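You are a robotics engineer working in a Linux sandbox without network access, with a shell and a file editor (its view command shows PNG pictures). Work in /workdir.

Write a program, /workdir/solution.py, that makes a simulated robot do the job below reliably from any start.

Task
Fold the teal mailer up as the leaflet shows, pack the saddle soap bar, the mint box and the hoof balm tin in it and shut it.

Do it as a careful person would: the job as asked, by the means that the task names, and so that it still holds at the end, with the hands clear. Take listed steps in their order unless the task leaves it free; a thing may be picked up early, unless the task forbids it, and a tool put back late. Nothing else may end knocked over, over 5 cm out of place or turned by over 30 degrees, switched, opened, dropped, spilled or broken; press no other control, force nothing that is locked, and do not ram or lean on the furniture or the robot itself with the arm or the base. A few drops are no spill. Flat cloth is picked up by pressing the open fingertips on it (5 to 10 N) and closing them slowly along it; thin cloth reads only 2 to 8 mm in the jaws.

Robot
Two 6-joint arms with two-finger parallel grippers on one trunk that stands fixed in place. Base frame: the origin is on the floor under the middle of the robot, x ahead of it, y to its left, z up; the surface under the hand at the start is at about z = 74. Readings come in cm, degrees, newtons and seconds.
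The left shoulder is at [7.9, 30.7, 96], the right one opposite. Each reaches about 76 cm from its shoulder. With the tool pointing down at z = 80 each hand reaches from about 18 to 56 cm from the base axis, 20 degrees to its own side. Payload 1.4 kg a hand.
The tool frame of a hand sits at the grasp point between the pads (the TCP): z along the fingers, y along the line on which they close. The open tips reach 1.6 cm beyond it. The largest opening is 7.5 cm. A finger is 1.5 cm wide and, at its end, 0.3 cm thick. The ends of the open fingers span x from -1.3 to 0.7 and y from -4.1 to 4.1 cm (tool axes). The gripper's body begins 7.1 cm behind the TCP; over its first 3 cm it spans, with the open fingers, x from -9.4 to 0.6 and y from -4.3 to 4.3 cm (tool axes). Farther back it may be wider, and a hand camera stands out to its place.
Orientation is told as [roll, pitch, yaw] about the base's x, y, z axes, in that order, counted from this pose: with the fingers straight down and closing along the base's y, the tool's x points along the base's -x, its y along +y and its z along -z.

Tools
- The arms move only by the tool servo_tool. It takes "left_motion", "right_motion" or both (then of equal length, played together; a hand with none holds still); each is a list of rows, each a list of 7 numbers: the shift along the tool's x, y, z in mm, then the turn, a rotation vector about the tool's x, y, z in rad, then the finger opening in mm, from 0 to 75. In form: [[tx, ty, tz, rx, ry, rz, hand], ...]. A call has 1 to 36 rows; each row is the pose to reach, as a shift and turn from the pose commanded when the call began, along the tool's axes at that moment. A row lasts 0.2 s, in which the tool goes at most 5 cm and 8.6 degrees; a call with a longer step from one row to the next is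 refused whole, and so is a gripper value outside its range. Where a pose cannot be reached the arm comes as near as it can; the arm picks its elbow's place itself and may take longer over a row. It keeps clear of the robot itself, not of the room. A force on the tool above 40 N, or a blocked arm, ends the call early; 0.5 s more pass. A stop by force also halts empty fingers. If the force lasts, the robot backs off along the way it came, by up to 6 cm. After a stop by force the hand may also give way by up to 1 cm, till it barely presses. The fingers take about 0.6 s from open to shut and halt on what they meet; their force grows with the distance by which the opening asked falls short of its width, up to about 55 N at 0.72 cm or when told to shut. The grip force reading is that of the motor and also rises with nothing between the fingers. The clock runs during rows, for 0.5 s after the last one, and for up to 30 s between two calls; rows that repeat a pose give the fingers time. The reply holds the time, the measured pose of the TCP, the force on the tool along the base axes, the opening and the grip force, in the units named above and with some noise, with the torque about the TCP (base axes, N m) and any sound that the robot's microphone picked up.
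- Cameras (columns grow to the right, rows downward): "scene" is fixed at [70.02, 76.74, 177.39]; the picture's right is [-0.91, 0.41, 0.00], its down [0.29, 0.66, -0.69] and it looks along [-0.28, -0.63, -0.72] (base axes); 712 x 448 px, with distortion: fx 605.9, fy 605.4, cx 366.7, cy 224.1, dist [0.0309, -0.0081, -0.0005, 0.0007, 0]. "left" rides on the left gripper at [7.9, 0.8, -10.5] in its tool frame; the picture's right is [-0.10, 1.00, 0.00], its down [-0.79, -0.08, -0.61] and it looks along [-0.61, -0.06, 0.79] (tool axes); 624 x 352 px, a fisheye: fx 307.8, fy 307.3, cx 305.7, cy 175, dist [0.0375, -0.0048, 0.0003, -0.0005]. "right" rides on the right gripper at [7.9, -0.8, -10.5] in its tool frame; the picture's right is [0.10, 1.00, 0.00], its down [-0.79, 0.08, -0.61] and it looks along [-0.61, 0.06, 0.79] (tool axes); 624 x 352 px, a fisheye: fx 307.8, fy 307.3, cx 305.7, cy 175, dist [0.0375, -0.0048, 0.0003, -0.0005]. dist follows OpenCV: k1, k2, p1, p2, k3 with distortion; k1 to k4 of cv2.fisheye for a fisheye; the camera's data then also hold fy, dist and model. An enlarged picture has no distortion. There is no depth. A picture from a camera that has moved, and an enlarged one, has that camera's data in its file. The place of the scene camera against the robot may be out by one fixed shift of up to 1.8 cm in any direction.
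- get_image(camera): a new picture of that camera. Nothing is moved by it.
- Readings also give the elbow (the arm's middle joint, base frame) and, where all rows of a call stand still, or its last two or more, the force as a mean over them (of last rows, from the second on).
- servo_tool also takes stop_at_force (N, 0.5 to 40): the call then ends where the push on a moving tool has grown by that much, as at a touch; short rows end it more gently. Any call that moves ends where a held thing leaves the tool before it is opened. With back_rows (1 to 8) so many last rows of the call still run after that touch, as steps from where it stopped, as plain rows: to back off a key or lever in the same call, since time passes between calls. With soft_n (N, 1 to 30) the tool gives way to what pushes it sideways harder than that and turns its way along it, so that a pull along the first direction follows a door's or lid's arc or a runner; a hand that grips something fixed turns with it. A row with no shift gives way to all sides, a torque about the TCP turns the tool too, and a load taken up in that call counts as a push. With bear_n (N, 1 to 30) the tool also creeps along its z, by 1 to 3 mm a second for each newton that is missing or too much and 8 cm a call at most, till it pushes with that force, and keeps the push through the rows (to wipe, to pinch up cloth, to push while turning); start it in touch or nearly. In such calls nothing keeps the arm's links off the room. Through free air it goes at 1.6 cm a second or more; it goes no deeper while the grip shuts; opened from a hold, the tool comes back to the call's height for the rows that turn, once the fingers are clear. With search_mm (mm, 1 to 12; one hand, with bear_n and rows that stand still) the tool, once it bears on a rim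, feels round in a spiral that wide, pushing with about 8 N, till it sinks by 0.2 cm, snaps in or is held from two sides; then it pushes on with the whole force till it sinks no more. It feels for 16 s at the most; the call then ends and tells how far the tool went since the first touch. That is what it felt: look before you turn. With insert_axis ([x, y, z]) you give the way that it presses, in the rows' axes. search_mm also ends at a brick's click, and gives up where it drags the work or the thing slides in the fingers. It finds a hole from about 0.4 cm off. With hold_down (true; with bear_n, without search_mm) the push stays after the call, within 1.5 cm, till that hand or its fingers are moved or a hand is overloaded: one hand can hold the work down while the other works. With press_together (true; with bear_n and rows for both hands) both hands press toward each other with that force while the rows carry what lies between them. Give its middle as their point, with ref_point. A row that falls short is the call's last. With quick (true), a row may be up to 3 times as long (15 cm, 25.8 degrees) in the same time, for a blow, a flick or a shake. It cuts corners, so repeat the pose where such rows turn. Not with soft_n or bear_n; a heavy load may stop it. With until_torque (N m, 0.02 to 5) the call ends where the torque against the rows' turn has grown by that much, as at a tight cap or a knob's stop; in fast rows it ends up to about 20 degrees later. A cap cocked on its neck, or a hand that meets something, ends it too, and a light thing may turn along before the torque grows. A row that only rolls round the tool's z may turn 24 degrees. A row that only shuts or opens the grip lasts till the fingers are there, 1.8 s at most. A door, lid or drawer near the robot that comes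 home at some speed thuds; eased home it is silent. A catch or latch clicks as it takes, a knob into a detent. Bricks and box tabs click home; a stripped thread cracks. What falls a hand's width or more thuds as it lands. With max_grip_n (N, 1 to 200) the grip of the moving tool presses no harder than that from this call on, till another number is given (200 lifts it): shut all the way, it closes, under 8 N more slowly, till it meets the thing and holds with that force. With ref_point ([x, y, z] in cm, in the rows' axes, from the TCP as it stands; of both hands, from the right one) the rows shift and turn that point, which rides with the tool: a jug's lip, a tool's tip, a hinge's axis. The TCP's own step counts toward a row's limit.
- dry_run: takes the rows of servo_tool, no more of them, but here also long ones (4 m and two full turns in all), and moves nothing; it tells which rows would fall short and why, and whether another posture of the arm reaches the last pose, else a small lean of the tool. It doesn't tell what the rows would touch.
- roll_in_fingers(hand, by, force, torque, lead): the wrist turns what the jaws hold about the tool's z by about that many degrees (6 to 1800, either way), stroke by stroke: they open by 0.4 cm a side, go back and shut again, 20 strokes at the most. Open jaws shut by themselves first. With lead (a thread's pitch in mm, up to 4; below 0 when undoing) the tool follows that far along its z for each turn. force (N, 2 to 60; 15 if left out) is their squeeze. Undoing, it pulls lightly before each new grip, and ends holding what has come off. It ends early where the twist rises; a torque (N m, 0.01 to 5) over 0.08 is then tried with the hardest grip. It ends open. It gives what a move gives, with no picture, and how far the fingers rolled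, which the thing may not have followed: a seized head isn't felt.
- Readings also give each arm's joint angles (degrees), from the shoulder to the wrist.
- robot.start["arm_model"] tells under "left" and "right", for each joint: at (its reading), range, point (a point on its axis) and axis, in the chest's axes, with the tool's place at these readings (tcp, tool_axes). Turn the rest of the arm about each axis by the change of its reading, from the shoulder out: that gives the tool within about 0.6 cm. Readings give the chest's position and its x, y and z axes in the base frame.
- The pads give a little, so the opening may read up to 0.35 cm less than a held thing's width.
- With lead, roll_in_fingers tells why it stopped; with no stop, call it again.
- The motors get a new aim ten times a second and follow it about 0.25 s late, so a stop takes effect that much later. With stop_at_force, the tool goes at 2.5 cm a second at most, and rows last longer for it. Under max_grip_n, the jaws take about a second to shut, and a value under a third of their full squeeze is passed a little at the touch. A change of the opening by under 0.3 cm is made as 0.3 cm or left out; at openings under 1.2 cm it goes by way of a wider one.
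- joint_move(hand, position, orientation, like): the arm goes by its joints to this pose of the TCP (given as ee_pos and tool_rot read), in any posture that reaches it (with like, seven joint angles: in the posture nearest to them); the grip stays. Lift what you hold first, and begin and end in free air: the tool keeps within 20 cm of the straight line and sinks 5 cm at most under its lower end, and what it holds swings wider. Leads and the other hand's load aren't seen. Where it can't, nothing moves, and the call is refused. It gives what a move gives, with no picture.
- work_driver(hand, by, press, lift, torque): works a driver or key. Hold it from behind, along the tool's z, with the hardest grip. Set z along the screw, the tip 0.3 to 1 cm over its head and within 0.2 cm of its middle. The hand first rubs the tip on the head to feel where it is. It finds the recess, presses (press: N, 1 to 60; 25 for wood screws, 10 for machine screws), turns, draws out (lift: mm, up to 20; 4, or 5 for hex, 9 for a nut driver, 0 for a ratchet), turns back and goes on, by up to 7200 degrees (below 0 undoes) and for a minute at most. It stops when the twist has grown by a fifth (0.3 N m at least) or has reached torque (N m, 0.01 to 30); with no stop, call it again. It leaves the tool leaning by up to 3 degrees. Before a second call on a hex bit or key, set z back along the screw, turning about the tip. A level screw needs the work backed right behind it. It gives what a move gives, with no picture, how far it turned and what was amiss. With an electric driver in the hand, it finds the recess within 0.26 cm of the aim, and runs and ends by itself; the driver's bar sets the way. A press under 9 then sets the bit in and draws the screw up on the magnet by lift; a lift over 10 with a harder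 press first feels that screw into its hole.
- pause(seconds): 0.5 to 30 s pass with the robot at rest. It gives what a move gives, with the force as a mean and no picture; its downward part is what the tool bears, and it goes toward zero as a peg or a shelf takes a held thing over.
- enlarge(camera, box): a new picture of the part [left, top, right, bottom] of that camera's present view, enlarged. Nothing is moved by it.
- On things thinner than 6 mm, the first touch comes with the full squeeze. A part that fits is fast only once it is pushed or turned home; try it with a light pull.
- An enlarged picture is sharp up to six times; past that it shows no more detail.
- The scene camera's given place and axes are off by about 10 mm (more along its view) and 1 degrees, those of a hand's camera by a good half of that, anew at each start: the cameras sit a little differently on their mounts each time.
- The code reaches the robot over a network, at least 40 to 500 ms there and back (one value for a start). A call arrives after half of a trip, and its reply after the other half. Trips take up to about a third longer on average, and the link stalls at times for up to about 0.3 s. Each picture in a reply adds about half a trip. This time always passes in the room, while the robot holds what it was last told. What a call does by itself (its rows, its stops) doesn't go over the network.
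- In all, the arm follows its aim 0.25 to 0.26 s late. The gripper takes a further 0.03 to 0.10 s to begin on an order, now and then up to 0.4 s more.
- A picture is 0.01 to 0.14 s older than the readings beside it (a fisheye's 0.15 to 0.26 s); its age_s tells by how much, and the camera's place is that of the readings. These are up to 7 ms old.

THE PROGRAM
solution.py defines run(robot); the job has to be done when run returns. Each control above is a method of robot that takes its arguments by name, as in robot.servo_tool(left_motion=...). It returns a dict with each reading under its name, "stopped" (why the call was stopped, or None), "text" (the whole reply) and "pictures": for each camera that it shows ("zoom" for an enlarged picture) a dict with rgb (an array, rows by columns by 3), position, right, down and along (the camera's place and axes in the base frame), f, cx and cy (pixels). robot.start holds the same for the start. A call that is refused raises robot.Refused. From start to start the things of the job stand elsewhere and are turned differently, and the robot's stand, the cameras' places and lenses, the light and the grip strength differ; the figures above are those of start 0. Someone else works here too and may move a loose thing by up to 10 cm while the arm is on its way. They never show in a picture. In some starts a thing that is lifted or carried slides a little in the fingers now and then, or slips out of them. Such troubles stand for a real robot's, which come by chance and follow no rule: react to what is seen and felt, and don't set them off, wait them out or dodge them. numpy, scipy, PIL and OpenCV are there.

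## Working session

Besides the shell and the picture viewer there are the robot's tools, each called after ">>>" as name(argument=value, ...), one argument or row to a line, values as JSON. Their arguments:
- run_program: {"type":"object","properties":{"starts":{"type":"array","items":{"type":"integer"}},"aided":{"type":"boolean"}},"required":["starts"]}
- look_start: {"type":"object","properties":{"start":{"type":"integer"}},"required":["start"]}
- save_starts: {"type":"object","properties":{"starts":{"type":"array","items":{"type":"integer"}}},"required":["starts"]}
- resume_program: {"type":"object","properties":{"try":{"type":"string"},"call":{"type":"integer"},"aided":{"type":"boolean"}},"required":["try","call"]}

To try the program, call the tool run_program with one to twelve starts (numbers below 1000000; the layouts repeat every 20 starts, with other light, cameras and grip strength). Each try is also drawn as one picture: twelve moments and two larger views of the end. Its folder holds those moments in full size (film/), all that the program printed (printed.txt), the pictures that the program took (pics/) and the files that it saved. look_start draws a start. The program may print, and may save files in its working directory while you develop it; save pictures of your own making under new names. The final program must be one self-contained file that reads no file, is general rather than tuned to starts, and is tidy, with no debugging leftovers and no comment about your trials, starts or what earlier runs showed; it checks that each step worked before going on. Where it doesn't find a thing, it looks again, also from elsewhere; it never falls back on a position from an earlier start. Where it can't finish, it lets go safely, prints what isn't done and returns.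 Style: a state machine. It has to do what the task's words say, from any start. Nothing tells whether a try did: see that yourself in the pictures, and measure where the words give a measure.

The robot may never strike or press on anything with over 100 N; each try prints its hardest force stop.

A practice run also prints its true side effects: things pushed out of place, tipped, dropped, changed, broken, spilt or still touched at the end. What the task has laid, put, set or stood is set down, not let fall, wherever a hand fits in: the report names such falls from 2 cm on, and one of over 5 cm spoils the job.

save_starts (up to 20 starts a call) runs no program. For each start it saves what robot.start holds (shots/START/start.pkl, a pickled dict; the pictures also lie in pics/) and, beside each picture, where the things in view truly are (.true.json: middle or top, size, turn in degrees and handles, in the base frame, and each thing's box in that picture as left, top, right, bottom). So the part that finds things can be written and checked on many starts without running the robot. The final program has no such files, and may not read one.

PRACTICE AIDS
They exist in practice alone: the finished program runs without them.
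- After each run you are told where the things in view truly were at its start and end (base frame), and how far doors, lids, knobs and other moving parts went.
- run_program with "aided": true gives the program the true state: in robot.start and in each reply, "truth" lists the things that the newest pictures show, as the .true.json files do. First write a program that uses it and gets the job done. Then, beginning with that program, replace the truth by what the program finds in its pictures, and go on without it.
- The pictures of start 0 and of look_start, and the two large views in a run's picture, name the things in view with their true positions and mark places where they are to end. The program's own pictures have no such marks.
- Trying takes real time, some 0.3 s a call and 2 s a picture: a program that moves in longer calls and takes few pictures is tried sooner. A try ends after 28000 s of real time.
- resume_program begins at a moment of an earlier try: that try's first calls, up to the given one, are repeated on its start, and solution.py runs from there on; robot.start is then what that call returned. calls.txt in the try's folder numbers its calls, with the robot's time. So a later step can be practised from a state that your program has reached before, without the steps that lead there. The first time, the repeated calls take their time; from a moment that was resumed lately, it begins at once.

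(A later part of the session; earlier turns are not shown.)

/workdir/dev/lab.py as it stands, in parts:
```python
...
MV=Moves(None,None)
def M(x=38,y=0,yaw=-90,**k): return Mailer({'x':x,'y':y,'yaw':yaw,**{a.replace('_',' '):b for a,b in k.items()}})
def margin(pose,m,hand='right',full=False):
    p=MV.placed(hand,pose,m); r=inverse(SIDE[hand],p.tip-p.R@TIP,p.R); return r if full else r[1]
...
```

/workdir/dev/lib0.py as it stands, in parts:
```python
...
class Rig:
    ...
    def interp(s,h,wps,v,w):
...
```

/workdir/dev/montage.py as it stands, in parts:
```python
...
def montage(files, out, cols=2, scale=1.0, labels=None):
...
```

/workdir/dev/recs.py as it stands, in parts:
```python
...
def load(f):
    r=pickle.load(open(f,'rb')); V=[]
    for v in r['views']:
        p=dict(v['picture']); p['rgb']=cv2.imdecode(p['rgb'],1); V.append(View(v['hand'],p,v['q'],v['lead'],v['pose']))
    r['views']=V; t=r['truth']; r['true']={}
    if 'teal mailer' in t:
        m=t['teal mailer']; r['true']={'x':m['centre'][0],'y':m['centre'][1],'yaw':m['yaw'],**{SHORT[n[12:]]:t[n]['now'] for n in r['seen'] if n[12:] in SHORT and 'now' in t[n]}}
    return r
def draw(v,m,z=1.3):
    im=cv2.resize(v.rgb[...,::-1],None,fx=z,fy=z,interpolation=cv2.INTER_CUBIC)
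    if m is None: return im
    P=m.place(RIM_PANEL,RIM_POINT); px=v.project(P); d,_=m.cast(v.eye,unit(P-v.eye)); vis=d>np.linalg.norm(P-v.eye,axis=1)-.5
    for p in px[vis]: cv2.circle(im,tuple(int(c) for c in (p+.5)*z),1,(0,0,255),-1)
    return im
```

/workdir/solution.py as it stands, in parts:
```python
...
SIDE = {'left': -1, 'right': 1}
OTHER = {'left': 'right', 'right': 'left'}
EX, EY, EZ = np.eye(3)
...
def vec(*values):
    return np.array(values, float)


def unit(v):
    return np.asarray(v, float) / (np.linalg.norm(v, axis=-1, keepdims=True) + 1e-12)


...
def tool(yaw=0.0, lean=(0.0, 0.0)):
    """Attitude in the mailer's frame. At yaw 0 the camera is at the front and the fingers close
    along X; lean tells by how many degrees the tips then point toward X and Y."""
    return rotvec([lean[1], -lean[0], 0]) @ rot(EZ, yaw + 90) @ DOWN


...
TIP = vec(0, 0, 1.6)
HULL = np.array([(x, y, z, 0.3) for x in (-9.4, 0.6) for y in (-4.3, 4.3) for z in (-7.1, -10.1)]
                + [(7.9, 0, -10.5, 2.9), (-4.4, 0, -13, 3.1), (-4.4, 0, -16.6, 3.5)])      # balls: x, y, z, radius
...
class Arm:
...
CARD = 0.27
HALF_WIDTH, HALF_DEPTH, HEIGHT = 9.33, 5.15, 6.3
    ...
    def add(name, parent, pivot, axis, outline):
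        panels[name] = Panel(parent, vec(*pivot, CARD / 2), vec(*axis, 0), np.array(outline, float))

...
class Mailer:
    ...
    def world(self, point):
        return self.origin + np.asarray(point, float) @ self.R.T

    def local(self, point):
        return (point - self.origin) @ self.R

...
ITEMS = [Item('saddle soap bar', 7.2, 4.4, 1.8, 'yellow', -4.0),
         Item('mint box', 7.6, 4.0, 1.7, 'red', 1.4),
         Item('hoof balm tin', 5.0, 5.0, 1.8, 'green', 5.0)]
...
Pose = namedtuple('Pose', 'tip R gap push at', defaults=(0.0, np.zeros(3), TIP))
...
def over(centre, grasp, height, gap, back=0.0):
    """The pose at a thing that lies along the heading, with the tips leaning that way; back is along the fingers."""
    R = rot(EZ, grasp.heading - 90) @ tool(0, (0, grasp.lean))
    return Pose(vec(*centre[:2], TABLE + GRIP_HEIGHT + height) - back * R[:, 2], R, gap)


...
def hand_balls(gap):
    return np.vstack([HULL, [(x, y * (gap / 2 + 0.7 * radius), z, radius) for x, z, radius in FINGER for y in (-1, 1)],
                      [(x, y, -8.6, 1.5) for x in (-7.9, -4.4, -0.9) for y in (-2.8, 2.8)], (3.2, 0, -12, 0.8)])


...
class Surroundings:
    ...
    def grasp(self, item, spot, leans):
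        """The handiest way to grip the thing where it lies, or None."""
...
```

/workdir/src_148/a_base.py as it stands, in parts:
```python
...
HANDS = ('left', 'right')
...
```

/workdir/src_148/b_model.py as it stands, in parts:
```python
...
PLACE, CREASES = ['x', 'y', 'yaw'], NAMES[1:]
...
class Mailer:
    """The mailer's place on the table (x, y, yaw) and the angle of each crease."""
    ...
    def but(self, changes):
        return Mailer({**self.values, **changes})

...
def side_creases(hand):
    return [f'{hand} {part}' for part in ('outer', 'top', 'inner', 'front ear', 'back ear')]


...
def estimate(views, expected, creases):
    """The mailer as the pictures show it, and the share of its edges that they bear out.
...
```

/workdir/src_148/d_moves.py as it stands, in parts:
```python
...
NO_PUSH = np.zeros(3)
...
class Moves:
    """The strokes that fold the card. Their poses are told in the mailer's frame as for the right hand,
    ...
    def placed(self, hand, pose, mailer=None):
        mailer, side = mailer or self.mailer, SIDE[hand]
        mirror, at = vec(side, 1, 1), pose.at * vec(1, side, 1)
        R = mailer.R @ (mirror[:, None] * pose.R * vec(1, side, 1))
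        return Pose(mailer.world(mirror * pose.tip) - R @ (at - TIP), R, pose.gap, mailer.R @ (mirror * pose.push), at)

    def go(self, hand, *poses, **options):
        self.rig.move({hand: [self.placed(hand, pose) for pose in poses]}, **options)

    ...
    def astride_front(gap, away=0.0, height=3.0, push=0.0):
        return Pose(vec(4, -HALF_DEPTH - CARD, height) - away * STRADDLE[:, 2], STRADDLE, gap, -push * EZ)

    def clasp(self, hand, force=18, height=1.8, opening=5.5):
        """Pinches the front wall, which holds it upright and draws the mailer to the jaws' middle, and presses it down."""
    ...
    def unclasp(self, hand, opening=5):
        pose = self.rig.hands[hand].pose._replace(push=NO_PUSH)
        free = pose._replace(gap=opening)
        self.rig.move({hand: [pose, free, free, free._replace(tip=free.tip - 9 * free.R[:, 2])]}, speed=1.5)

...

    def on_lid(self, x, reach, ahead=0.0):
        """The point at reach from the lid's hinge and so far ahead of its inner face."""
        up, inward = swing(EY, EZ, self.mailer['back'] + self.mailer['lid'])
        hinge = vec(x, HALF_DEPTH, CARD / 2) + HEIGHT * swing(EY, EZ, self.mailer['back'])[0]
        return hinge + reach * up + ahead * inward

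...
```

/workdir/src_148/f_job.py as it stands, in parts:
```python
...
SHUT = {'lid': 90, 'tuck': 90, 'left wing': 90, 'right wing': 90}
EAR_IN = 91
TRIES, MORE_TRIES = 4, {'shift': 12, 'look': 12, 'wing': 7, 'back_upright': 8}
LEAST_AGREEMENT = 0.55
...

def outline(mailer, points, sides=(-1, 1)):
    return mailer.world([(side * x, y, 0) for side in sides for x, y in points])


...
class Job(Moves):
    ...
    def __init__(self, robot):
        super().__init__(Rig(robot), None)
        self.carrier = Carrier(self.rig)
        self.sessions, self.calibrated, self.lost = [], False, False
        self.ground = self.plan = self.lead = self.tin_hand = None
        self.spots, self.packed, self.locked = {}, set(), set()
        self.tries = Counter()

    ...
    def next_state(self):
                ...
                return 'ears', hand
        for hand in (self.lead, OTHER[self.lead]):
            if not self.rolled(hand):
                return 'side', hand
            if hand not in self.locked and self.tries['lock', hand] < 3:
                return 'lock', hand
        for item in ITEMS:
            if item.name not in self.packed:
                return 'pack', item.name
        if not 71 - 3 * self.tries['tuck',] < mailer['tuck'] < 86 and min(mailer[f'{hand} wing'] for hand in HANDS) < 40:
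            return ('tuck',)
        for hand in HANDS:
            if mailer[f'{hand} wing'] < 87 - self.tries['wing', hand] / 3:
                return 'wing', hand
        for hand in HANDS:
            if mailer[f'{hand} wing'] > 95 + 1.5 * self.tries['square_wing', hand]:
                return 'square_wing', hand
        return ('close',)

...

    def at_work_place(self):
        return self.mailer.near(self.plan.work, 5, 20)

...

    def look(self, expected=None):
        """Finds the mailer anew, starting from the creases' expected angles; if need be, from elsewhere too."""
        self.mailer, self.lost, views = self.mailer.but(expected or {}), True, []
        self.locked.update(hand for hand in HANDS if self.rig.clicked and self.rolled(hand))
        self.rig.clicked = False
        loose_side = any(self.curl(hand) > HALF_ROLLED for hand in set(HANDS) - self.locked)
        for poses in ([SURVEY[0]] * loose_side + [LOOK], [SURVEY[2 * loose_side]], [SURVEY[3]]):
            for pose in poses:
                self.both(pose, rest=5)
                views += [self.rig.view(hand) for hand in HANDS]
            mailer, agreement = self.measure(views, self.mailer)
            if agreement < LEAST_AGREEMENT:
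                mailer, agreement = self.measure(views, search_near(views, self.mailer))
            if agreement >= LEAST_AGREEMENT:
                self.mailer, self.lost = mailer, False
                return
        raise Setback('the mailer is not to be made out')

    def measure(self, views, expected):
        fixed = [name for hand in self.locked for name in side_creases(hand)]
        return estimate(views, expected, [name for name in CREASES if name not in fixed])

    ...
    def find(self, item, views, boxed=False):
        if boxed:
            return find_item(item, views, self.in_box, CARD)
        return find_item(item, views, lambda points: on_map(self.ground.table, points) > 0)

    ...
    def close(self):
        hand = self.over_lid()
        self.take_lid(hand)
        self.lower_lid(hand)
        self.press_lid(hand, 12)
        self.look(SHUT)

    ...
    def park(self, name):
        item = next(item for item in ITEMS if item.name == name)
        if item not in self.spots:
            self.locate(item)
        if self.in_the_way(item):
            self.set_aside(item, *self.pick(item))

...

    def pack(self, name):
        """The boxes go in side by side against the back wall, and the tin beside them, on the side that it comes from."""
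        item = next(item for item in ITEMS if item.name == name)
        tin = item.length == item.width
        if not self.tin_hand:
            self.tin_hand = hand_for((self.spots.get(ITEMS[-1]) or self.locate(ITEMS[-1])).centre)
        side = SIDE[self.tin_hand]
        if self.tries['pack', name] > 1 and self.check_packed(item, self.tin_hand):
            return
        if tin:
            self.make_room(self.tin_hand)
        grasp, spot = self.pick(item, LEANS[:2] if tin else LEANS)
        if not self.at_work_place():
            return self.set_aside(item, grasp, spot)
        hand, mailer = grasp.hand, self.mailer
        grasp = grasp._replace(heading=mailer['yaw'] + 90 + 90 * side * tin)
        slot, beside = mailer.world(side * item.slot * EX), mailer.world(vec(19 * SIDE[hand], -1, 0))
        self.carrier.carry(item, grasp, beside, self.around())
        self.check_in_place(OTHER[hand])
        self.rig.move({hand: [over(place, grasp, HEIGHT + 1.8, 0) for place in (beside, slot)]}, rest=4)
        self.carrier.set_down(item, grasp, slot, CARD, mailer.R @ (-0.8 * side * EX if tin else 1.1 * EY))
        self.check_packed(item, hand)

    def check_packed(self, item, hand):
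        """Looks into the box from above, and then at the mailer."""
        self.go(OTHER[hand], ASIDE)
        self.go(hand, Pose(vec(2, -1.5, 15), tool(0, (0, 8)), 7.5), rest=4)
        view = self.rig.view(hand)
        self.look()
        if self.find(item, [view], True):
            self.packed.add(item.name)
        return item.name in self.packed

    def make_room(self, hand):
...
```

```bash
cd /workdir; sed -n 1,60p src/b_model.py; ls runs/148_start136/pics | tail -40; python3 - <<'P'
import pickle
for f in ('rec_331_finds','rec_351_findm','rec_376_findh','rec_429_look','rec_444_look'):
    d=pickle.load(open(f'/workdir/runs/148_start136/{f}.pkl','rb'))
    print(f,d['seen'] and [s for s in d['seen'] if 'mailer' not in s])
    for k,v in d['truth'].items():
        if 'mailer' not in k and ('soap' in k or 'mint' in k or 'tin' in k) or k=='teal mailer': print('   ',k,{a:b for a,b in v.items() if a not in('box',)})
P
```

```text
# ---------------------------------------------------------------- the mailer

CARD = 0.27
HALF_WIDTH, HALF_DEPTH, HEIGHT = 9.33, 5.15, 6.3
EAR_HINGE, EAR_END = 8.99, 13.58
WING_HINGE, WING_END = 8.21, 13.5
FRONT_END, LID_HINGE, TUCK_HINGE, TUCK_END = 11.39, 11.44, 21.48, 27.12
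TOP_HINGE, INNER_HINGE, INNER_END = 15.63, 16.3, 22.23
LID_LENGTH = TUCK_HINGE - LID_HINGE

Panel = namedtuple('Panel', 'parent pivot axis outline')


def mailer_panels():
    """The blank's panels, parents first, with their outlines as they lie flat."""
    panels = {}

    def add(name, parent, pivot, axis, outline):
        panels[name] = Panel(parent, vec(*pivot, CARD / 2), vec(*axis, 0), np.array(outline, float))

    def both(half):
        return half + [(-x, y) for x, y in half[::-1]]

    add('base', None, (0, 0), (1, 0), both([(HALF_WIDTH, -HALF_DEPTH), (HALF_WIDTH, HALF_DEPTH)]))
    add('front', 'base', (0, -HALF_DEPTH), (-1, 0),
        both([(0.3, -10.34), (0.8, -10.6), (1.12, -FRONT_END), (EAR_HINGE, -FRONT_END), (EAR_HINGE, -HALF_DEPTH)]))
    add('back', 'base', (0, HALF_DEPTH), (1, 0), both([(EAR_HINGE, HALF_DEPTH), (EAR_HINGE, LID_HINGE)]))
    add('lid', 'back', (0, LID_HINGE), (1, 0), both([(WING_HINGE, LID_HINGE), (WING_HINGE, TUCK_HINGE)]))
    add('tuck', 'lid', (0, TUCK_HINGE), (1, 0),
        both([(7.68, TUCK_HINGE), (7.68, 24.9), (7.52, 25.75), (7.0, 26.52), (6.28, 26.98), (5.5, TUCK_END)]))
    ear = [(EAR_HINGE, 5.5), (13.2, 5.5), (EAR_END, 5.88), (EAR_END, 9.62), (11.15, 11.04), (EAR_HINGE, 11.18)]
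    flaps = [
        ('front ear', 'front', EAR_HINGE, [(x, -y) for x, y in ear[::-1]]),
        ('back ear', 'back', EAR_HINGE, ear),
        ('wing', 'lid', WING_HINGE, [(WING_HINGE, 11.78), (9.43, 12.02), (10.68, 12.72), (11.78, 13.7),
                                     (12.8, 14.95), (WING_END, 16), (WING_END, 18.8), (WING_HINGE, 20.78)]),
        ('outer', 'base', HALF_WIDTH, [(HALF_WIDTH, -HALF_DEPTH), (9.8, -5.28), (TOP_HINGE, -5.28),
                                       (TOP_HINGE, 5.28), (9.8, 5.28), (HALF_WIDTH, HALF_DEPTH)]),
        ('top', '{} outer', TOP_HINGE, [(TOP_HINGE, -4.86), (INNER_HINGE, -4.83),
                                        (INNER_HINGE, 4.83), (TOP_HINGE, 4.86)]),
        ('inner', '{} top', INNER_HINGE, [(INNER_HINGE, -4.83), (INNER_END, -4.5),
                                          (INNER_END, 4.5), (INNER_HINGE, 4.83)])]
    for hand, side in SIDE.items():
        for name, parent, hinge, outline in flaps:
            add(f'{hand} {name}', parent.format(hand), (side * hinge, 0), (0, -side),
                [(side * x, y) for x, y in outline[::side]])
    return panels


PANELS = mailer_panels()
NAMES = list(PANELS)
PLACE, CREASES = ['x', 'y', 'yaw'], NAMES[1:]
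CHART_SCALE, CHART_HALF = 40, 30


def panel_chart():
    """A raster of the flat blank that holds each panel's number, and -1 beside the card."""
    chart = np.full((2 * CHART_HALF * CHART_SCALE,) * 2, -1, np.int16)
    for number, panel in reversed(list(enumerate(PANELS.values()))):
        cv2.fillPoly(chart, [np.round((panel.outline + CHART_HALF) * CHART_SCALE).astype(np.int32)], number)
383_left.json
383_left.png
384_right.json
384_right.png
387_left.json
387_left.png
389_left.json
389_left.png
395_right.json
395_right.png
402_left.json
402_left.png
404_left.json
404_left.png
405_right.json
405_right.png
414_right.json
414_right.png
416_right.json
416_right.png
421_left.json
421_left.png
428_right.json
428_right.png
430_left.json
430_left.png
431_right.json
431_right.png
466_left.json
466_left.png
467_right.json
467_right.png
486_left.json
486_left.png
487_right.json
487_right.png
502_left.json
502_left.png
503_right.json
503_right.png
rec_331_finds ['hoof balm tin', 'saddle soap bar', 'mint box']
    teal mailer {'name': 'teal mailer', 'centre': [37.4, -5.5, 74.1], 'size': [18.6, 10.3, 0.3], 'yaw': -89.0, 'tilt': 0, 'foot_top_z': [74.0, 74.3]}
    saddle soap bar {'name': 'saddle soap bar', 'centre': [36.6, -1.3, 75.2], 'size': [7.2, 4.4, 1.8], 'yaw': -179.0, 'tilt': 0, 'foot_top_z': [74.3, 76.1]}
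    mint box {'name': 'mint box', 'centre': [41.8, 37.1, 74.8], 'size': [7.6, 4.0, 1.7], 'yaw': -127.0, 'tilt': 0, 'foot_top_z': [74.0, 75.7]}
    hoof balm tin {'name': 'hoof balm tin', 'centre': [48.4, -29.0, 74.9], 'size': [5.0, 5.0, 1.8], 'yaw': 9.0, 'tilt': 0, 'foot_top_z': [74.0, 75.8]}
rec_351_findm ['saddle soap bar', 'mint box', 'hoof balm tin']
    teal mailer {'name': 'teal mailer', 'centre': [37.7, -5.5, 74.1], 'size': [18.6, 10.3, 0.3], 'yaw': -89.0, 'tilt': 0, 'foot_top_z': [74.0, 74.3]}
    saddle soap bar {'name': 'saddle soap bar', 'centre': [36.8, -1.1, 75.2], 'size': [7.2, 4.4, 1.8], 'yaw': -178.0, 'tilt': 0, 'foot_top_z': [74.3, 76.1]}
    mint box {'name': 'mint box', 'centre': [38.9, -6.2, 75.1], 'size': [7.6, 4.0, 1.7], 'yaw': -180.0, 'tilt': 0, 'foot_top_z': [74.3, 76.0]}
    hoof balm tin {'name': 'hoof balm tin', 'centre': [48.4, -29.0, 74.9], 'size': [5.0, 5.0, 1.8], 'yaw': 9.0, 'tilt': 0, 'foot_top_z': [74.0, 75.8]}
rec_376_findh ['hoof balm tin', 'saddle soap bar', 'mint box']
    teal mailer {'name': 'teal mailer', 'centre': [37.6, -6.3, 74.1], 'size': [18.6, 10.3, 0.3], 'yaw': -89.0, 'tilt': 0, 'foot_top_z': [74.0, 74.3]}
    saddle soap bar {'name': 'saddle soap bar', 'centre': [36.7, -1.4, 75.2], 'size': [7.2, 4.4, 1.8], 'yaw': -180.0, 'tilt': 0, 'foot_top_z': [74.3, 76.1]}
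    mint box {'name': 'mint box', 'centre': [38.7, -5.6, 75.1], 'size': [7.6, 4.0, 1.7], 'yaw': -180.0, 'tilt': 0, 'foot_top_z': [74.3, 76.0]}
    hoof balm tin {'name': 'hoof balm tin', 'centre': [37.4, -10.1, 75.2], 'size': [5.0, 5.0, 1.8], 'yaw': 99.0, 'tilt': 0, 'foot_top_z': [74.3, 76.1]}
rec_429_look ['saddle soap bar', 'mint box', 'hoof balm tin']
    teal mailer {'name': 'teal mailer', 'centre': [38.0, -6.3, 74.1], 'size': [18.6, 10.3, 0.3], 'yaw': -89.0, 'tilt': 0, 'foot_top_z': [74.0, 74.3]}
    saddle soap bar {'name': 'saddle soap bar', 'centre': [36.8, -1.4, 75.2], 'size': [7.2, 4.4, 1.8], 'yaw': -179.0, 'tilt': 0, 'foot_top_z': [74.3, 76.1]}
    mint box {'name': 'mint box', 'centre': [38.9, -5.6, 75.1], 'size': [7.6, 4.0, 1.7], 'yaw': -180.0, 'tilt': 0, 'foot_top_z': [74.3, 76.0]}
    hoof balm tin {'name': 'hoof balm tin', 'centre': [37.5, -10.1, 75.2], 'size': [5.0, 5.0, 1.8], 'yaw': 99.0, 'tilt': 0, 'foot_top_z': [74.3, 76.1]}
rec_444_look ['hoof balm tin', 'saddle soap bar', 'mint box']
    teal mailer {'name': 'teal mailer', 'centre': [38.0, -6.4, 74.1], 'size': [18.6, 10.3, 0.3], 'yaw': -89.0, 'tilt': 0, 'foot_top_z': [74.0, 74.3]}
    saddle soap bar {'name': 'saddle soap bar', 'centre': [36.7, -1.6, 75.2], 'size': [7.2, 4.4, 1.8], 'yaw': -179.0, 'tilt': 0, 'foot_top_z': [74.3, 76.1]}
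    mint box {'name': 'mint box', 'centre': [38.8, -5.8, 75.1], 'size': [7.6, 4.0, 1.7], 'yaw': -179.0, 'tilt': 0, 'foot_top_z': [74.3, 76.0]}
    hoof balm tin {'name': 'hoof balm tin', 'centre': [37.4, -10.4, 75.2], 'size': [5.0, 5.0, 1.8], 'yaw': 99.0, 'tilt': 0, 'foot_top_z': [74.3, 76.1]}
```

```bash
cd /workdir; grep -n "^def estimate" -A62 src/b_model.py; ls dev; sed -n 1,40p runs/148_start136/printed.txt | tail -5; tail -12 runs/148_start136/printed.txt
```

```text
380:def estimate(views, expected, creases):
381-    """The mailer as the pictures show it, and the share of its edges that they bear out.
382-    The other creases, and those that can't be seen, stay as expected."""
383-    evidence = [Evidence(view, expected.world(vec(0, 4, 4))) for view in views]
384-
385-    def best(mailer, changes, judges=()):
386-        def merit(other):
387-            surprise = np.minimum([abs(other[name] - expected[name]) for name in creases], 30).sum()
388-            sunk = np.maximum(TABLE - 0.4 - other.place(RIM_PANEL[::20], RIM_POINT[::20])[:, 2], 0).sum()
389-            return (sum(part.score(other) for part in evidence) + 20 * sum(judge(other) for judge in judges)
390-                    - 5 * surprise - 100 * sunk)
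391-
392-        return max([mailer] + [mailer.but(change) for change in changes], key=merit)
393-
394-    mailer = expected
395-    for sizes, reaches in (((4, 2, 1, 0.5), (10, 7, 5)), ((0.5,), (6, 5, 4, 3)), ((), (4, 3, 2))):
396-        for size in sizes:
397-            before = None
398-            while mailer is not before:
399-                before, mailer = mailer, best(mailer, [{key: mailer[key] + sign * size * (3 if key == 'yaw' else 1)}
400-                                                       for key in PLACE for sign in (-1, 1)])
401-        for name in creases:
402-            judges = [own_edges(view, mailer, name) for view in views if not sizes]
403-            mailer = best(mailer, alternatives(mailer, name), judges)
404-        for reach in reaches:
405-            mailer, agreement = fit_edges(views, mailer, creases, reach)
406-    return mailer, agreement
407-
408-
409-# ---------------------------------------------------------------- the table and the things on it
410-
411-def on_map(layer, points):
412-    cells = np.round((points[..., :2] - MAP_POINTS[0, 0, :2]) / MAP_STEP).astype(int)
413-    return layer[np.clip(cells[..., 1], 0, len(MAP_Y) - 1), np.clip(cells[..., 0], 0, len(MAP_X) - 1)]
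414-
415-
416-def depth_inside(region):
417-    """Each map cell's distance from the region's rim, above 0 inside."""
418-    inside, outside = (cv2.distanceTransform(part.astype(np.uint8), cv2.DIST_L2, 5) for part in (region, ~region))
419-    return MAP_STEP * (inside - outside)
420-
421-
422-class Ground:
423-    """Maps of how far each place lies inside the table top, and before whatever stands behind the free top."""
424-
425-    def __init__(self, views, blank):
426-        top = panel_at(blank.local(MAP_POINTS)) >= 0
427-        for view in views:
428-            wood = np.median([np.percentile(other.warmth[other.hidden < 0.5], 75) for other in views if other.hand == view.hand])
429-            top |= sample(view.warmth, view.project(MAP_POINTS), 0) > 0.58 * wood
430-        top = depth_inside(depth_inside(depth_inside(top) > 0.9) > -5.5) > 4.5
431-        parts = cv2.connectedComponents(top.astype(np.uint8))[1]
432-        top = parts == on_map(parts, blank.origin)
433-        behind = np.any([on_map(top, share * MAP_POINTS) for share in np.arange(0.5, 1, 0.05)], 0)
434-        wide = depth_inside(depth_inside(top | ~behind) > 6) > -6.4
435-        self.table, self.room = depth_inside(top), depth_inside(wide)
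436-
437-
438-Item = namedtuple('Item', 'name length width height colour slot')
439-Spot = namedtuple('Spot', 'centre heading fit')
440-ITEMS = [Item('saddle soap bar', 7.2, 4.4, 1.8, 'yellow', -4.0),
441-         Item('mint box', 7.6, 4.0, 1.7, 'red', 1.4),
442-         Item('hoof balm tin', 5.0, 5.0, 1.8, 'green', 5.0)]
alldry.sh
body.py
build.py
ck.py
cks.py
col.py
d_moves_earhold.py
dry.py
dry2.py
dry3.py
e1.py
e2.py
e3.py
e4.py
e5.py
e6.py
e7.py
e8.py
e9.py
e_items_rake.py
ear2.py
ends.py
est.py
f1.py
f2.py
f_job_earhold.py
far.py
fi.py
fi2.py
fr.py
fv.py
g1.py
g10.py
g11.py
g12.py
g13.py
g14.py
g15.py
g16.py
g17.py
g18.py
g19.py
g2.py
g20.py
g21.py
g22.py
g23.py
g24.py
g25.py
g26.py
g27.py
g28.py
g29.py
g3.py
g30.py
g31.py
g32.py
g33.py
g34.py
g35.py
g36.py
g37.py
g38.py
g39.py
g4.py
g5.py
g6.py
g7.py
g8.py
g9.py
gr.py
hooks.py
hue.py
hue2.py
k1.py
kin0.py
lab.py
last.sh
late.py
lay.py
leaf.py
lg.sh
lib0.py
lk.py
montage.py
o.py
pk.py
range.py
reach.py
recs.py
rect.py
rig1.py
rig2.py
rv.py
seq.sh
short.sh
starts.py
sum.py
supp.py
t1.py
top.py
tr.sh
vis0.py
w.py
x0.py
x1.py
```

```bash
cd /workdir; cat dev/recs.py; cat dev/est.py | head -40; grep -n "^def alternatives" -A22 src/b_model.py; grep -n "^def own_edges" -A24 src/b_model.py; tail -c 900 runs/148_start136/printed.txt; tail -5 runs/148_start136/calls.txt; nproc
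```

```text
exec(open('/workdir/dev/lab.py').read())
import pickle,sys,os,time
sys.path.insert(0,'/workdir/dev'); from montage import montage
SHORT={'front wall':'front','back wall':'back','lid':'lid','tuck flap':'tuck'}
for _h in HANDS: SHORT.update({f'{_h} front ear':f'{_h} front ear',f'{_h} back ear':f'{_h} back ear',f'{_h} lid wing':f'{_h} wing',f'{_h} outer wall':f'{_h} outer',f'{_h} wall top':f'{_h} top',f'{_h} inner wall':f'{_h} inner'})
def abbr(n): return ''.join(w[0] for w in n.split()) if ' ' in n else n
def brief(m): return f"M({m['x']:.1f},{m['y']:.1f},{m['yaw']:.0f}) "+' '.join(f"{abbr(k)}={m[k]:.0f}" for k in NAMES[1:] if abs(m[k])>2.5)
def load(f):
    r=pickle.load(open(f,'rb')); V=[]
    for v in r['views']:
        p=dict(v['picture']); p['rgb']=cv2.imdecode(p['rgb'],1); V.append(View(v['hand'],p,v['q'],v['lead'],v['pose']))
    r['views']=V; t=r['truth']; r['true']={}
    if 'teal mailer' in t:
        m=t['teal mailer']; r['true']={'x':m['centre'][0],'y':m['centre'][1],'yaw':m['yaw'],**{SHORT[n[12:]]:t[n]['now'] for n in r['seen'] if n[12:] in SHORT and 'now' in t[n]}}
    return r
def draw(v,m,z=1.3):
    im=cv2.resize(v.rgb[...,::-1],None,fx=z,fy=z,interpolation=cv2.INTER_CUBIC)
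    if m is None: return im
    P=m.place(RIM_PANEL,RIM_POINT); px=v.project(P); d,_=m.cast(v.eye,unit(P-v.eye)); vis=d>np.linalg.norm(P-v.eye,axis=1)-.5
    for p in px[vis]: cv2.circle(im,tuple(int(c) for c in (p+.5)*z),1,(0,0,255),-1)
    return im
exec(open('/workdir/dev/recs.py').read())
def job(f):
    r=load(f); e=Mailer(r['mailer']); t0=time.time(); fixed=[k for h in HANDS if e[h+' outer']>80 and r['state']!=('side',h) for k in side_creases(h)]; m,a=estimate(r['views'],e,[k for k in CREASES if k not in fixed]); T=r['true']
    err=np.array([m[k]-T[k]-r['off'][k] for k in PLACE]) if T else ''
    return f"{f.split('runs/')[1][:-9]} {'-'.join(r['state'])[:10]} {time.time()-t0:.0f}s a{a:.2f} {err} {brief(m).split(') ')[1]} |"+' '.join(f'{abbr(k)}{m[k]-T[k]:+.0f}' for k in CREASES if k in T and abs(m[k]-T[k])>3.5),[draw(v,m,1.2) for v in r['views']]
if __name__=='__main__':
    from multiprocessing import Pool
    F=[f for a in sys.argv[1:] for f in sorted(glob.glob(f'/workdir/runs/{a}_look.pkl'))]; R=Pool(2).map(job,F,1)
    for t,_ in R: print(t)
    montage([i for _,I in R[:4] for i in I],'/workdir/view/a.png',2,1,[t[:20] for t,I in R[:4] for i in I])
331:def alternatives(mailer, name):
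332-    """Other ways in which this crease, and those that go with it, may stand."""
333-    *hand, kind = name.split()
334-    angles = np.arange(*RANGES[kind], 5.0)
335-    changes = [{name: angle} for angle in angles]
336-    if kind == 'back':
337-        changes += [{'back': angle, 'lid': mailer['lid'] + share * (mailer['back'] - angle)}
338-                    for angle in angles for share in (1, 1.5) if abs(mailer['back'] - angle) < 25]
339-    if kind == 'lid':
340-        changes += [{'lid': angle, 'tuck': 180 - angle} for angle in np.arange(60, 92, 2.5)]
341-    if kind == 'outer':
342-        changes += [dict(zip(side_creases(*hand), state)) for state in SIDE_STATES]
343-    return changes
344-
345-
346-def side_creases(hand):
347-    return [f'{hand} {part}' for part in ('outer', 'top', 'inner', 'front ear', 'back ear')]
348-
349-
350-def fit_edges(views, mailer, creases, reach):
351-    """Fits the mailer, and a little each camera, to the edges in the pictures; also gives the share that agree."""
352-    keys, edges = PLACE + creases, [match_edges(view, mailer, reach) for view in views]
353-    spread = np.r_[2, 2, 5, np.full(len(creases), 6), np.tile(vec(0.1, 0.1, 0.1, 0.25, 0.25, 0.25), len(views))]
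367:def own_edges(view, mailer, name):
368-    """A judge of how well one panel's rim meets those edges in the picture that no other panel explains."""
369-    own = RIM_PANEL == NAMES.index(name)
370-    others = match_edges(view, mailer, 3, ~own)
371-    taken = KDTree(others.target[others.found])
372-
373-    def judge(other):
374-        edges = match_edges(view, other, 4, own)
375-        return (taken.query(edges.target[edges.found])[0] > 4).sum() - (~edges.found).sum()
376-
377-    return judge
378-
379-
380-def estimate(views, expected, creases):
381-    """The mailer as the pictures show it, and the share of its edges that they bear out.
382-    The other creases, and those that can't be seen, stay as expected."""
383-    evidence = [Evidence(view, expected.world(vec(0, 4, 4))) for view in views]
384-
385-    def best(mailer, changes, judges=()):
386-        def merit(other):
387-            surprise = np.minimum([abs(other[name] - expected[name]) for name in creases], 30).sum()
388-            sunk = np.maximum(TABLE - 0.4 - other.place(RIM_PANEL[::20], RIM_POINT[::20])[:, 2], 0).sum()
389-            return (sum(part.score(other) for part in evidence) + 20 * sum(judge(other) for judge in judges)
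390-                    - 5 * surprise - 100 * sunk)
391-
440 1264.0 s pause
441 1266.2 s servo_tool
442 1270.1 s servo_tool
443 1270.4 s get_image
444 1270.9 s get_image
2
```

```bash
cd /workdir; cat dev/lab.py | head; cat > dev/aj.py <<'P'
exec(open('/workdir/dev/recs.py').read())
def job(f):
    r=load(f); e=Mailer(r['mailer']); fixed=[k for h in HANDS for k in side_creases(h)]; T=r['true']; out=[]
    for lid in (90,86,83,79):
        m,a=estimate(r['views'],e.but({'lid':lid,'tuck':180-lid}),[k for k in CREASES if k not in fixed])
        out.append(f"{lid}->{180-m['back']-m['lid']:.1f} a{a:.2f}")
    return f"{f.split('runs/')[1][:12]} true {180-T.get('back',90)-T['lid']:.1f} "+' | '.join(out),[draw(v,m,1.2) for v in r['views']]
if __name__=='__main__':
    from multiprocessing import Pool
    F=[sorted(glob.glob(f'/workdir/runs/148_start{n}/rec_*_look.pkl'))[-1] for n in (136,128,130,131,134,137)]; R=Pool(2).map(job,F,1)
    for t,_ in R: print(t)
    montage([i for _,I in R[:2] for i in I],'/workdir/view/a.png',2,1,[t[:20] for t,I in R[:2] for i in I])
P
time python3 dev/aj.py
```

```text
import glob,numpy as np
from scipy.spatial import cKDTree
exec(''.join(open(f).read() for f in sorted(glob.glob('/workdir/src/*.py')))); np.set_printoptions(precision=2,suppress=True,linewidth=200)
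MV=Moves(None,None)
def M(x=38,y=0,yaw=-90,**k): return Mailer({'x':x,'y':y,'yaw':yaw,**{a.replace('_',' '):b for a,b in k.items()}})
def margin(pose,m,hand='right',full=False):
    p=MV.placed(hand,pose,m); r=inverse(SIDE[hand],p.tip-p.R@TIP,p.R); return r if full else r[1]
exec(open('/workdir/dev/body.py').read())
_g=np.stack([*np.meshgrid(np.arange(-23,23,.3),np.arange(-12,28,.3))],-1).reshape(-1,2); _n=panel_at(_g); _g,_n=np.c_[_g[_n>=0],np.full((_n>=0).sum(),CARD/2)],_n[_n>=0]
def card_tree(m,skip=()):multiprocessing.pool.RemoteTraceback: 
"""
Traceback (most recent call last):
  File "/workdir/dev/aj.py", line 7, in job
    return f"{f.split('runs/')[1][:12]} true {180-T.get('back',90)-T['lid']:.1f} "+' | '.join(out),[draw(v,m,1.2) for v in r['views']]
                                                                   ~^^^^^^^
KeyError: 'lid'
"""

The above exception was the direct cause of the following exception:

Traceback (most recent call last):
  File "/workdir/dev/aj.py", line 10, in <module>
    F=[sorted(glob.glob(f'/workdir/runs/148_start{n}/rec_*_look.pkl'))[-1] for n in (136,128,130,131,134,137)]; R=Pool(2).map(job,F,1)
                                                                                                                  ~~~~~~~~~~~^^^^^^^^^
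KeyError: 'lid'

real	0m47.888s
user	1m29.620s
sys	0m0.362s
```

```bash
cd /workdir; sed -i "s/T\['lid'\]/T.get('lid',np.nan)/" dev/aj.py; time python3 dev/aj.py
```

```text
148_start136 true 8.9 90->-3.8 a0.81 | 86->-4.5 a0.82 | 83->-3.7 a0.80 | 79->7.6 a0.85
148_start128 true nan 90->1.8 a0.82 | 86->-2.8 a0.82 | 83->-3.0 a0.83 | 79->-3.0 a0.83
148_start130 true nan 90->-6.5 a0.81 | 86->-3.4 a0.80 | 83->-4.5 a0.81 | 79->2.8 a0.77
148_start131 true nan 90->-2.7 a0.84 | 86->-0.6 a0.81 | 83->-0.9 a0.81 | 79->-1.3 a0.87
148_start134 true -1.4 90->-3.1 a0.90 | 86->-3.1 a0.89 | 83->-4.8 a0.88 | 79->-2.3 a0.89
148_start137 true -1.4 90->-0.7 a0.80 | 86->-0.6 a0.80 | 83->1.1 a0.81 | 79->0.9 a0.81
real	0m40.479s
user	1m14.392s
sys	0m0.182s
```

```bash
cd /workdir; cp final_142.py solution.py
python3 - <<'P'
import re
f='/workdir/src/f_job.py'; s=open(f).read()
def sub(a,b):
    global s
    assert s.count(a)==1,(s.count(a),a); s=s.replace(a,b)
sub("""EAR_IN = 91
""","""AJAR = {'lid': 79, 'tuck': 101}
EAR_IN = 91
""")
sub("""def outline(mailer,""","""def item_named(name):
    return next(item for item in ITEMS if item.name == name)


def outline(mailer,""")
sub("self.spots, self.packed, self.locked = {}, set(), set()","self.spots, self.packed, self.locked = {}, {}, set()")
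sub("""                return 'pack', item.name
""","""                return 'pack', item.name
            if self.astray(item) and self.tries['settle', item.name] < 2:
                return 'settle', item.name
""")
sub("""    def at_work_place(self):""","""    def astray(self, item):
        x, y, _ = sum(self.slot(item)) - self.packed[item.name]
        return abs(x) > 1.4 or y > 0.45

    def at_work_place(self):""")
sub("""    def look(self, expected=None):
        \"\"\"Finds the mailer anew, starting from the creases' expected angles; if need be, from elsewhere too.\"\"\"
""","""    def look(self, expected=None, *feared):
        \"\"\"Finds the mailer anew, starting from the creases' expected angles and from any feared ones;
        if need be, from elsewhere too.\"\"\"
""")
sub("""            mailer, agreement = self.measure(views, self.mailer)
            if agreement < LEAST_AGREEMENT:
                mailer, agreement = self.measure(views, search_near""","""            mailer, agreement = max((self.measure(views, self.mailer.but(angles)) for angles in ({}, *feared)),
                                    key=lambda result: result[1])
            if agreement < LEAST_AGREEMENT:
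                mailer, agreement = self.measure(views, search_near""")
assert s.count("self.look(SHUT)")==2; s=s.replace("self.look(SHUT)","self.look(SHUT, AJAR)")
sub("""        item = next(item for item in ITEMS if item.name == name)
        if item not in self.spots:""","""        item = item_named(name)
        if item not in self.spots:""")
sub("""    def pack(self, name):
        \"\"\"The boxes go in side by side against the back wall, and the tin beside them, on the side that it comes from.\"\"\"
        item = next(item for item in ITEMS if item.name == name)
""","""    def slot(self, item):
        \"\"\"Where the thing is lowered into the box, and how far it is then slid. The boxes go side by side
        against the back wall, and the tin beside them, on the side that it comes from.\"\"\"
        side = SIDE[self.tin_hand]
        return side * item.slot * EX, -0.8 * side * EX if item.length == item.width else 1.1 * EY

    def pack(self, name):
        item = item_named(name)
""")
sub("""        hand, mailer = grasp.hand, self.mailer
""","""        hand, mailer, (place, slide) = grasp.hand, self.mailer, self.slot(item)
""")
sub("slot, beside = mailer.world(side * item.slot * EX),","slot, beside = mailer.world(place),")
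sub("""[over(place, grasp, HEIGHT + 1.8, 0) for place in (beside, slot)]""","""[over(point, grasp, HEIGHT + 1.8, 0) for point in (beside, slot)]""")
sub("mailer.R @ (-0.8 * side * EX if tin else 1.1 * EY))","mailer.R @ slide)")
sub("""        if self.find(item, [view], True):
            self.packed.add(item.name)
        return item.name in self.packed
""","""        if spot := self.find(item, [view], True):
            self.packed[item.name] = self.mailer.local(spot.centre) * vec(1, 1, 0)
        return item.name in self.packed

    def settle(self, name):
        \"\"\"Slides a thing in the box to its slot: else the tuck flap or a wing would land on it.
        One whose end is hidden by the front wall lies farther forward than it seems.\"\"\"
        item, place = item_named(name), self.packed[name]
        hand, way = 'right' if place[0] > 0 else 'left', sum(self.slot(item)) - place
        mirror = vec(SIDE[hand], 1, 1)
        self.go(hand, Pose(vec(20, -2, 15), tool(10, (-25, 15))))
        self.clasp(OTHER[hand], force=14, height=3, opening=4)
        self.slide_in_box(hand, mirror * place + (CARD + item.height) * EZ, mirror * way + 1.4 * (way[1] > 0.45) * EY)
        self.unclasp(OTHER[hand])
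        self.check_packed(item, hand)
""")
open(f,'w').write(s)
f='/workdir/src/d_moves.py'; s=open(f).read()
sub("""    def on_lid(self, x, reach""","""    def slide_in_box(self, hand, top, way):
        \"\"\"Slides a thing along that way under the fingertips; top is the middle of its top.\"\"\"
        start = np.clip(top + vec(0.8, -1, 0), (0, -1.8, 0), (5.2, 1, HEIGHT))

        def pose(part, rise=0.0, push=NO_PUSH):
            return Pose(start + part * way + rise * EZ, tool(10, (-14, 8)), 0, push)

        self.go(hand, pose(0, 9))
        self.go(hand, pose(0, 2), speed=1.5)
        self.go(hand, pose(0), pose(0, 0, -6 * EZ), speed=0.6, rest=2)
        self.go(hand, *(pose(part, 0, 3 * unit(way) - 6 * EZ) for part in (0.05, 0.5, 1)), speed=0.5, rest=3)
        self.go(hand, pose(1), pose(1, 9), Pose(vec(20, -2, 15), tool(10, (-25, 15))), speed=1.5)

    def on_lid(self, x, reach""")
open(f,'w').write(s)
P
cat > dev/st.py <<'P'
exec(open('/workdir/dev/lab.py').read())
def balls(hand,pose,m):
    p=MV.placed(hand,pose,m); b=hand_balls(pose.gap); return p.tip+(b[:,:3]-TIP)@p.R.T,b[:,3]
for R,name in ((tool(10,(-14,8)),'10'),(tool(0,(-14,8)),'0'),(tool(-30,(-14,8)),'-30'),(tool(30,(-14,8)),'30'),(tool(-60,(-14,8)),'-60')):
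    out=[]
    for x,y in ((.8,-1.8),(2,-1),(2,1.5),(5.2,-1.8),(5.2,1.5)):
        m=M(38,-6); pose=Pose(vec(x,y,2.07),R,0); a,ra=balls('right',pose,m); b,rb=balls('left',Moves.astride_front(0,0,3),m)
        d=(np.linalg.norm(a[:,None]-b[None],axis=-1)-ra[:,None]-rb[None]).min()
        out.append(f"d{d:.1f} m{min(margin(pose._replace(tip=pose.tip+z*EZ),M(X,Y),h) for z in (0,9) for h in HANDS for X,Y in ((38,-6),(36,0),(40,6))):.0f}")
    print(name,out)
print(HULL)
P
python3 dev/st.py; cat dev/alldry.sh; cat dev/dry3.py | head -40
```

```text
10 ['d-0.0 m25', 'd1.1 m26', 'd0.9 m19', 'd3.4 m36', 'd3.8 m26']
0 ['d0.1 m27', 'd1.4 m28', 'd0.7 m21', 'd3.7 m38', 'd3.6 m28']
-30 ['d-1.6 m35', 'd-1.3 m35', 'd-1.3 m28', 'd1.5 m45', 'd1.7 m35']
30 ['d-0.3 m23', 'd0.4 m24', 'd1.6 m17', 'd2.0 m34', 'd3.5 m24']
-60 ['d-3.0 m15', 'd-2.5 m17', 'd-2.5 m19', 'd-0.5 m20', 'd-0.7 m23']
[[ -9.4  -4.3  -7.1   0.3]
 [ -9.4  -4.3 -10.1   0.3]
 [ -9.4   4.3  -7.1   0.3]
 [ -9.4   4.3 -10.1   0.3]
 [  0.6  -4.3  -7.1   0.3]
 [  0.6  -4.3 -10.1   0.3]
 [  0.6   4.3  -7.1   0.3]
 [  0.6   4.3 -10.1   0.3]
 [  7.9   0.  -10.5   2.9]
 [ -4.4   0.  -13.    3.1]
 [ -4.4   0.  -16.6   3.5]]
for s in "$@"; do echo -n "$s: "; python3 /workdir/dev/dry2.py $s -i | grep -v -E '^   (shut|clasp|unclasp|tilt|set_down):[0-9]+ card' | sed -E 's/np.float64\(([-0-9]+)[.0-9]*\)/\1/; s/Grasp\(hand=//; s/heading=//' | grep -v -E "set \[3[678]\.[59] " | tr '\n' '|' | tr -s ' ' | cut -c1-420; echo; done
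"""dry3.py seed count [park]: random things packed on an ideal robot"""
import sys,glob,json,pickle
exec(open('/workdir/dev/top.py').read().split("if __name__")[0])
def truth(s):
    T={}
    for f in glob.glob(f'/workdir/shots/{s}/pics/*.true.json'):
        d=json.load(open(f)); T.update({t['name']:t for t in (d if isinstance(d,list) else d.get('things',d))})
    return T
VERBOSE='-v' in sys.argv
class DryRig(Rig):
    t=0; job=None
    def play(rig,steps,**o):
        W={}; n=len(next(iter(steps.values()))); rig.t+=n*.2+.9
        def low(k,v,i,what):
            if k not in W or v<W[k][0]: W[k]=(v,i,what)
        f=sys._getframe(1)
        while f.f_code.co_name in ('move','go','play','both','travel','run'): f=f.f_back
        m=rig.job.mailer; tree=m and card_tree(m)
        for i in range(n):
            A={h:cloud(a.side,inverse(a.side,*(a.aim_at(steps[h][i]) if h in steps else a.aim)[:2])[0],a.pose.gap) for h,a in rig.hands.items()}
            if i%2 and i<n-1: continue
            C={}
            for h,a in rig.hands.items():
                q,mg=a.joints(a.pose); C[h]=c=cloud(a.side,q,a.pose.gap)
                if h not in steps: continue
                low('reach',mg,i,f'{h[0]} {q.round(0)}'); k=c[:,4]>0; z=c[k,2]-c[k,3]-TABLE; low('table',z.min(),i,h[0]+PART[int(c[k,4][z.argmin()])])
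                low('platform',min(room(c),room(A[h])),i,h[0])
                if tree and (f.f_code.co_name in Job.__dict__ or f.f_code.co_name in Carrier.__dict__ or f.f_code.co_name!=rig.last or f.f_code.co_name in('hold','clasp','unclasp','let_go','drag')):
                    k=c[:,4]>(0 if f.f_code.co_name not in Job.__dict__ else -1); d,j=tree[0].query(c[k,:3]); d=d-c[k,3]-CARD/2; low('card',d.min(),i,f'{h[0]}{PART[int(c[k,4][d.argmin()])]}/{NAMES[tree[1][j[d.argmin()]]]}')
            for key,a,b in (('hands',C['left'],C['right']),('aims',A['left'],A['right'])):
                low(key,apart(a,b),i,'')
        for h in steps: rig.hands[h].aim=rig.hands[h].aim_at(steps[h][-1])
        rig.last=f.f_code.co_name
        lim={'reach':5,'table':.25,'platform':.8,'hands':2.5,'aims':2,'card':.5}
        bad=[f'{k} {v:.1f}@{i}/{n} {w}' for k,(v,i,w) in W.items() if v<lim[k]]
        if bad: print(f'   {f.f_code.co_name}:{f.f_lineno}','; '.join(bad))
    def wait(rig,s=.5): rig.t+=s
    def at(rig,h): return rig.hands[h].pose._replace(gap=rig.job.width if rig.laden else .25)
    def view(rig,h,p=None): rig.t+=.5
```

```bash
cd /workdir; sed -n 40,80p dev/dry3.py; python3 - <<'P'
f='/workdir/src/d_moves.py'; s=open(f).read()
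a="""            return Pose(start + part * way + rise * EZ, tool(10, (-14, 8)), 0, push)
"""
b="""            place = start + part * way
            return Pose(place + rise * EZ, tool(5, (np.interp(place[0], (1.5, 5.2), (-28, -14)), 8)), 0, push)
"""
assert a in s; open(f,'w').write(s.replace(a,b))
P
```

```text
import time
class DryJob(Job):
    def look(j,e=None): j.mailer=j.mailer.but(e or {}); j.both(LOOK)
    def check_in_place(j,h): pass
    def at_work_place(j): return j.mailer.near(SQUARE,5,20)
    def shift(j,goal=None): print("   shift"); j.mailer=j.mailer.toward(goal)
    def set_aside(j,*a): print("   aside")
    def find(j,item,v,boxed=False): return j.true[item]
_set,_fetch,_route,_take=Carrier.set_down,Carrier.fetch,Surroundings.route,Carrier.take
def set_down(c,item,g,centre,*a): _set(c,item,g,centre,*a); c.rig.job.true[item]=Spot(centre,g.heading,1)
def fetch(c,item,spot,way,ar,l): h=_fetch(c,item,spot,way,ar,l); c.rig.job.true[item]=spot._replace(centre=spot.centre+way); print('   fetched',spot.centre[:2],way[:2]); return h
def take(c,item,g,spot): print('   take',g.hand,np.array(g[1:])); c.rig.job.width=item.width; _take(c,item,g,spot)
def route(s,hand,goal,lowest=0,load=NO_LOAD):
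    t=time.time(); r=_route(s,hand,goal,lowest,load); a=s.arms[hand].pose; d=np.r_[r[0].tip-a.tip,r[-2].tip-goal.tip][[1,2,4,5]]
    c=s.clearance([p for leg in zip([a]+r,r) for p in line(*leg)],load).min()
    if c<1 or abs(d[[0,2]]).max()>0 or max(r[0].tip[2]-max(a.tip[2],TABLE+lowest),0)>0: print('   route',sys._getframe(1).f_code.co_name,hand[0],d.round(),f'clear {c:.1f} {time.time()-t:.1f}s')
    return r
Carrier.set_down,Carrier.fetch,Surroundings.route,Carrier.take=set_down,fetch,route,take
def ground_for(edge,foot):
    g=Ground.__new__(Ground); u,v=MAP_POINTS[...,0],MAP_POINTS[...,1]; g.table=depth_inside((u>edge)&(u<foot+20*(np.abs(v)>22))&(np.abs(v)<54)); g.room=depth_inside(u<foot+20*(np.abs(v)>22)); return g
if __name__=='__main__':
  st=pickle.load(open('/workdir/shots/7/start.pkl','rb'))
  class R: start=st; Refused=KeyError
  for seed in range(int(sys.argv[1]),int(sys.argv[1])+int(sys.argv[2])):
    rng=np.random.default_rng(seed); j=DryJob(R); j.rig.__class__=DryRig; j.rig.job=j; j.rig.last=''; j.ground=ground_for(14,rng.uniform(62,75))
    j.mailer=M(38.5,0,-90,front=89,back=90,lid=-48,left_wing=8,right_wing=8,**{f'{h} {p}':90 for h in HANDS for p in ('outer','top','inner','front ear','back ear')})
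    item=ITEMS[rng.integers(3)]; side=-1 if item is ITEMS[2] else 1
    while 1:
        c=vec(rng.uniform(25,68),side*rng.uniform(8,42),TABLE); h=rng.uniform(0,180)
        if on_map(j.ground.table,c)>4 and not(abs(c[0]-38.5)<10 and abs(c[1])<14): break
    j.true={item:Spot(c,h,1)}; j.spots=dict(j.true); j.tin_hand='right'; j.rig.move({h:a.sweep(j.placed(h,LOOK,j.mailer)) for h,a in j.rig.hands.items()})
    print(seed,item.colour,c[:2].round(),round(h)); t=time.time(); j.attempt(('pack',item.name))
```

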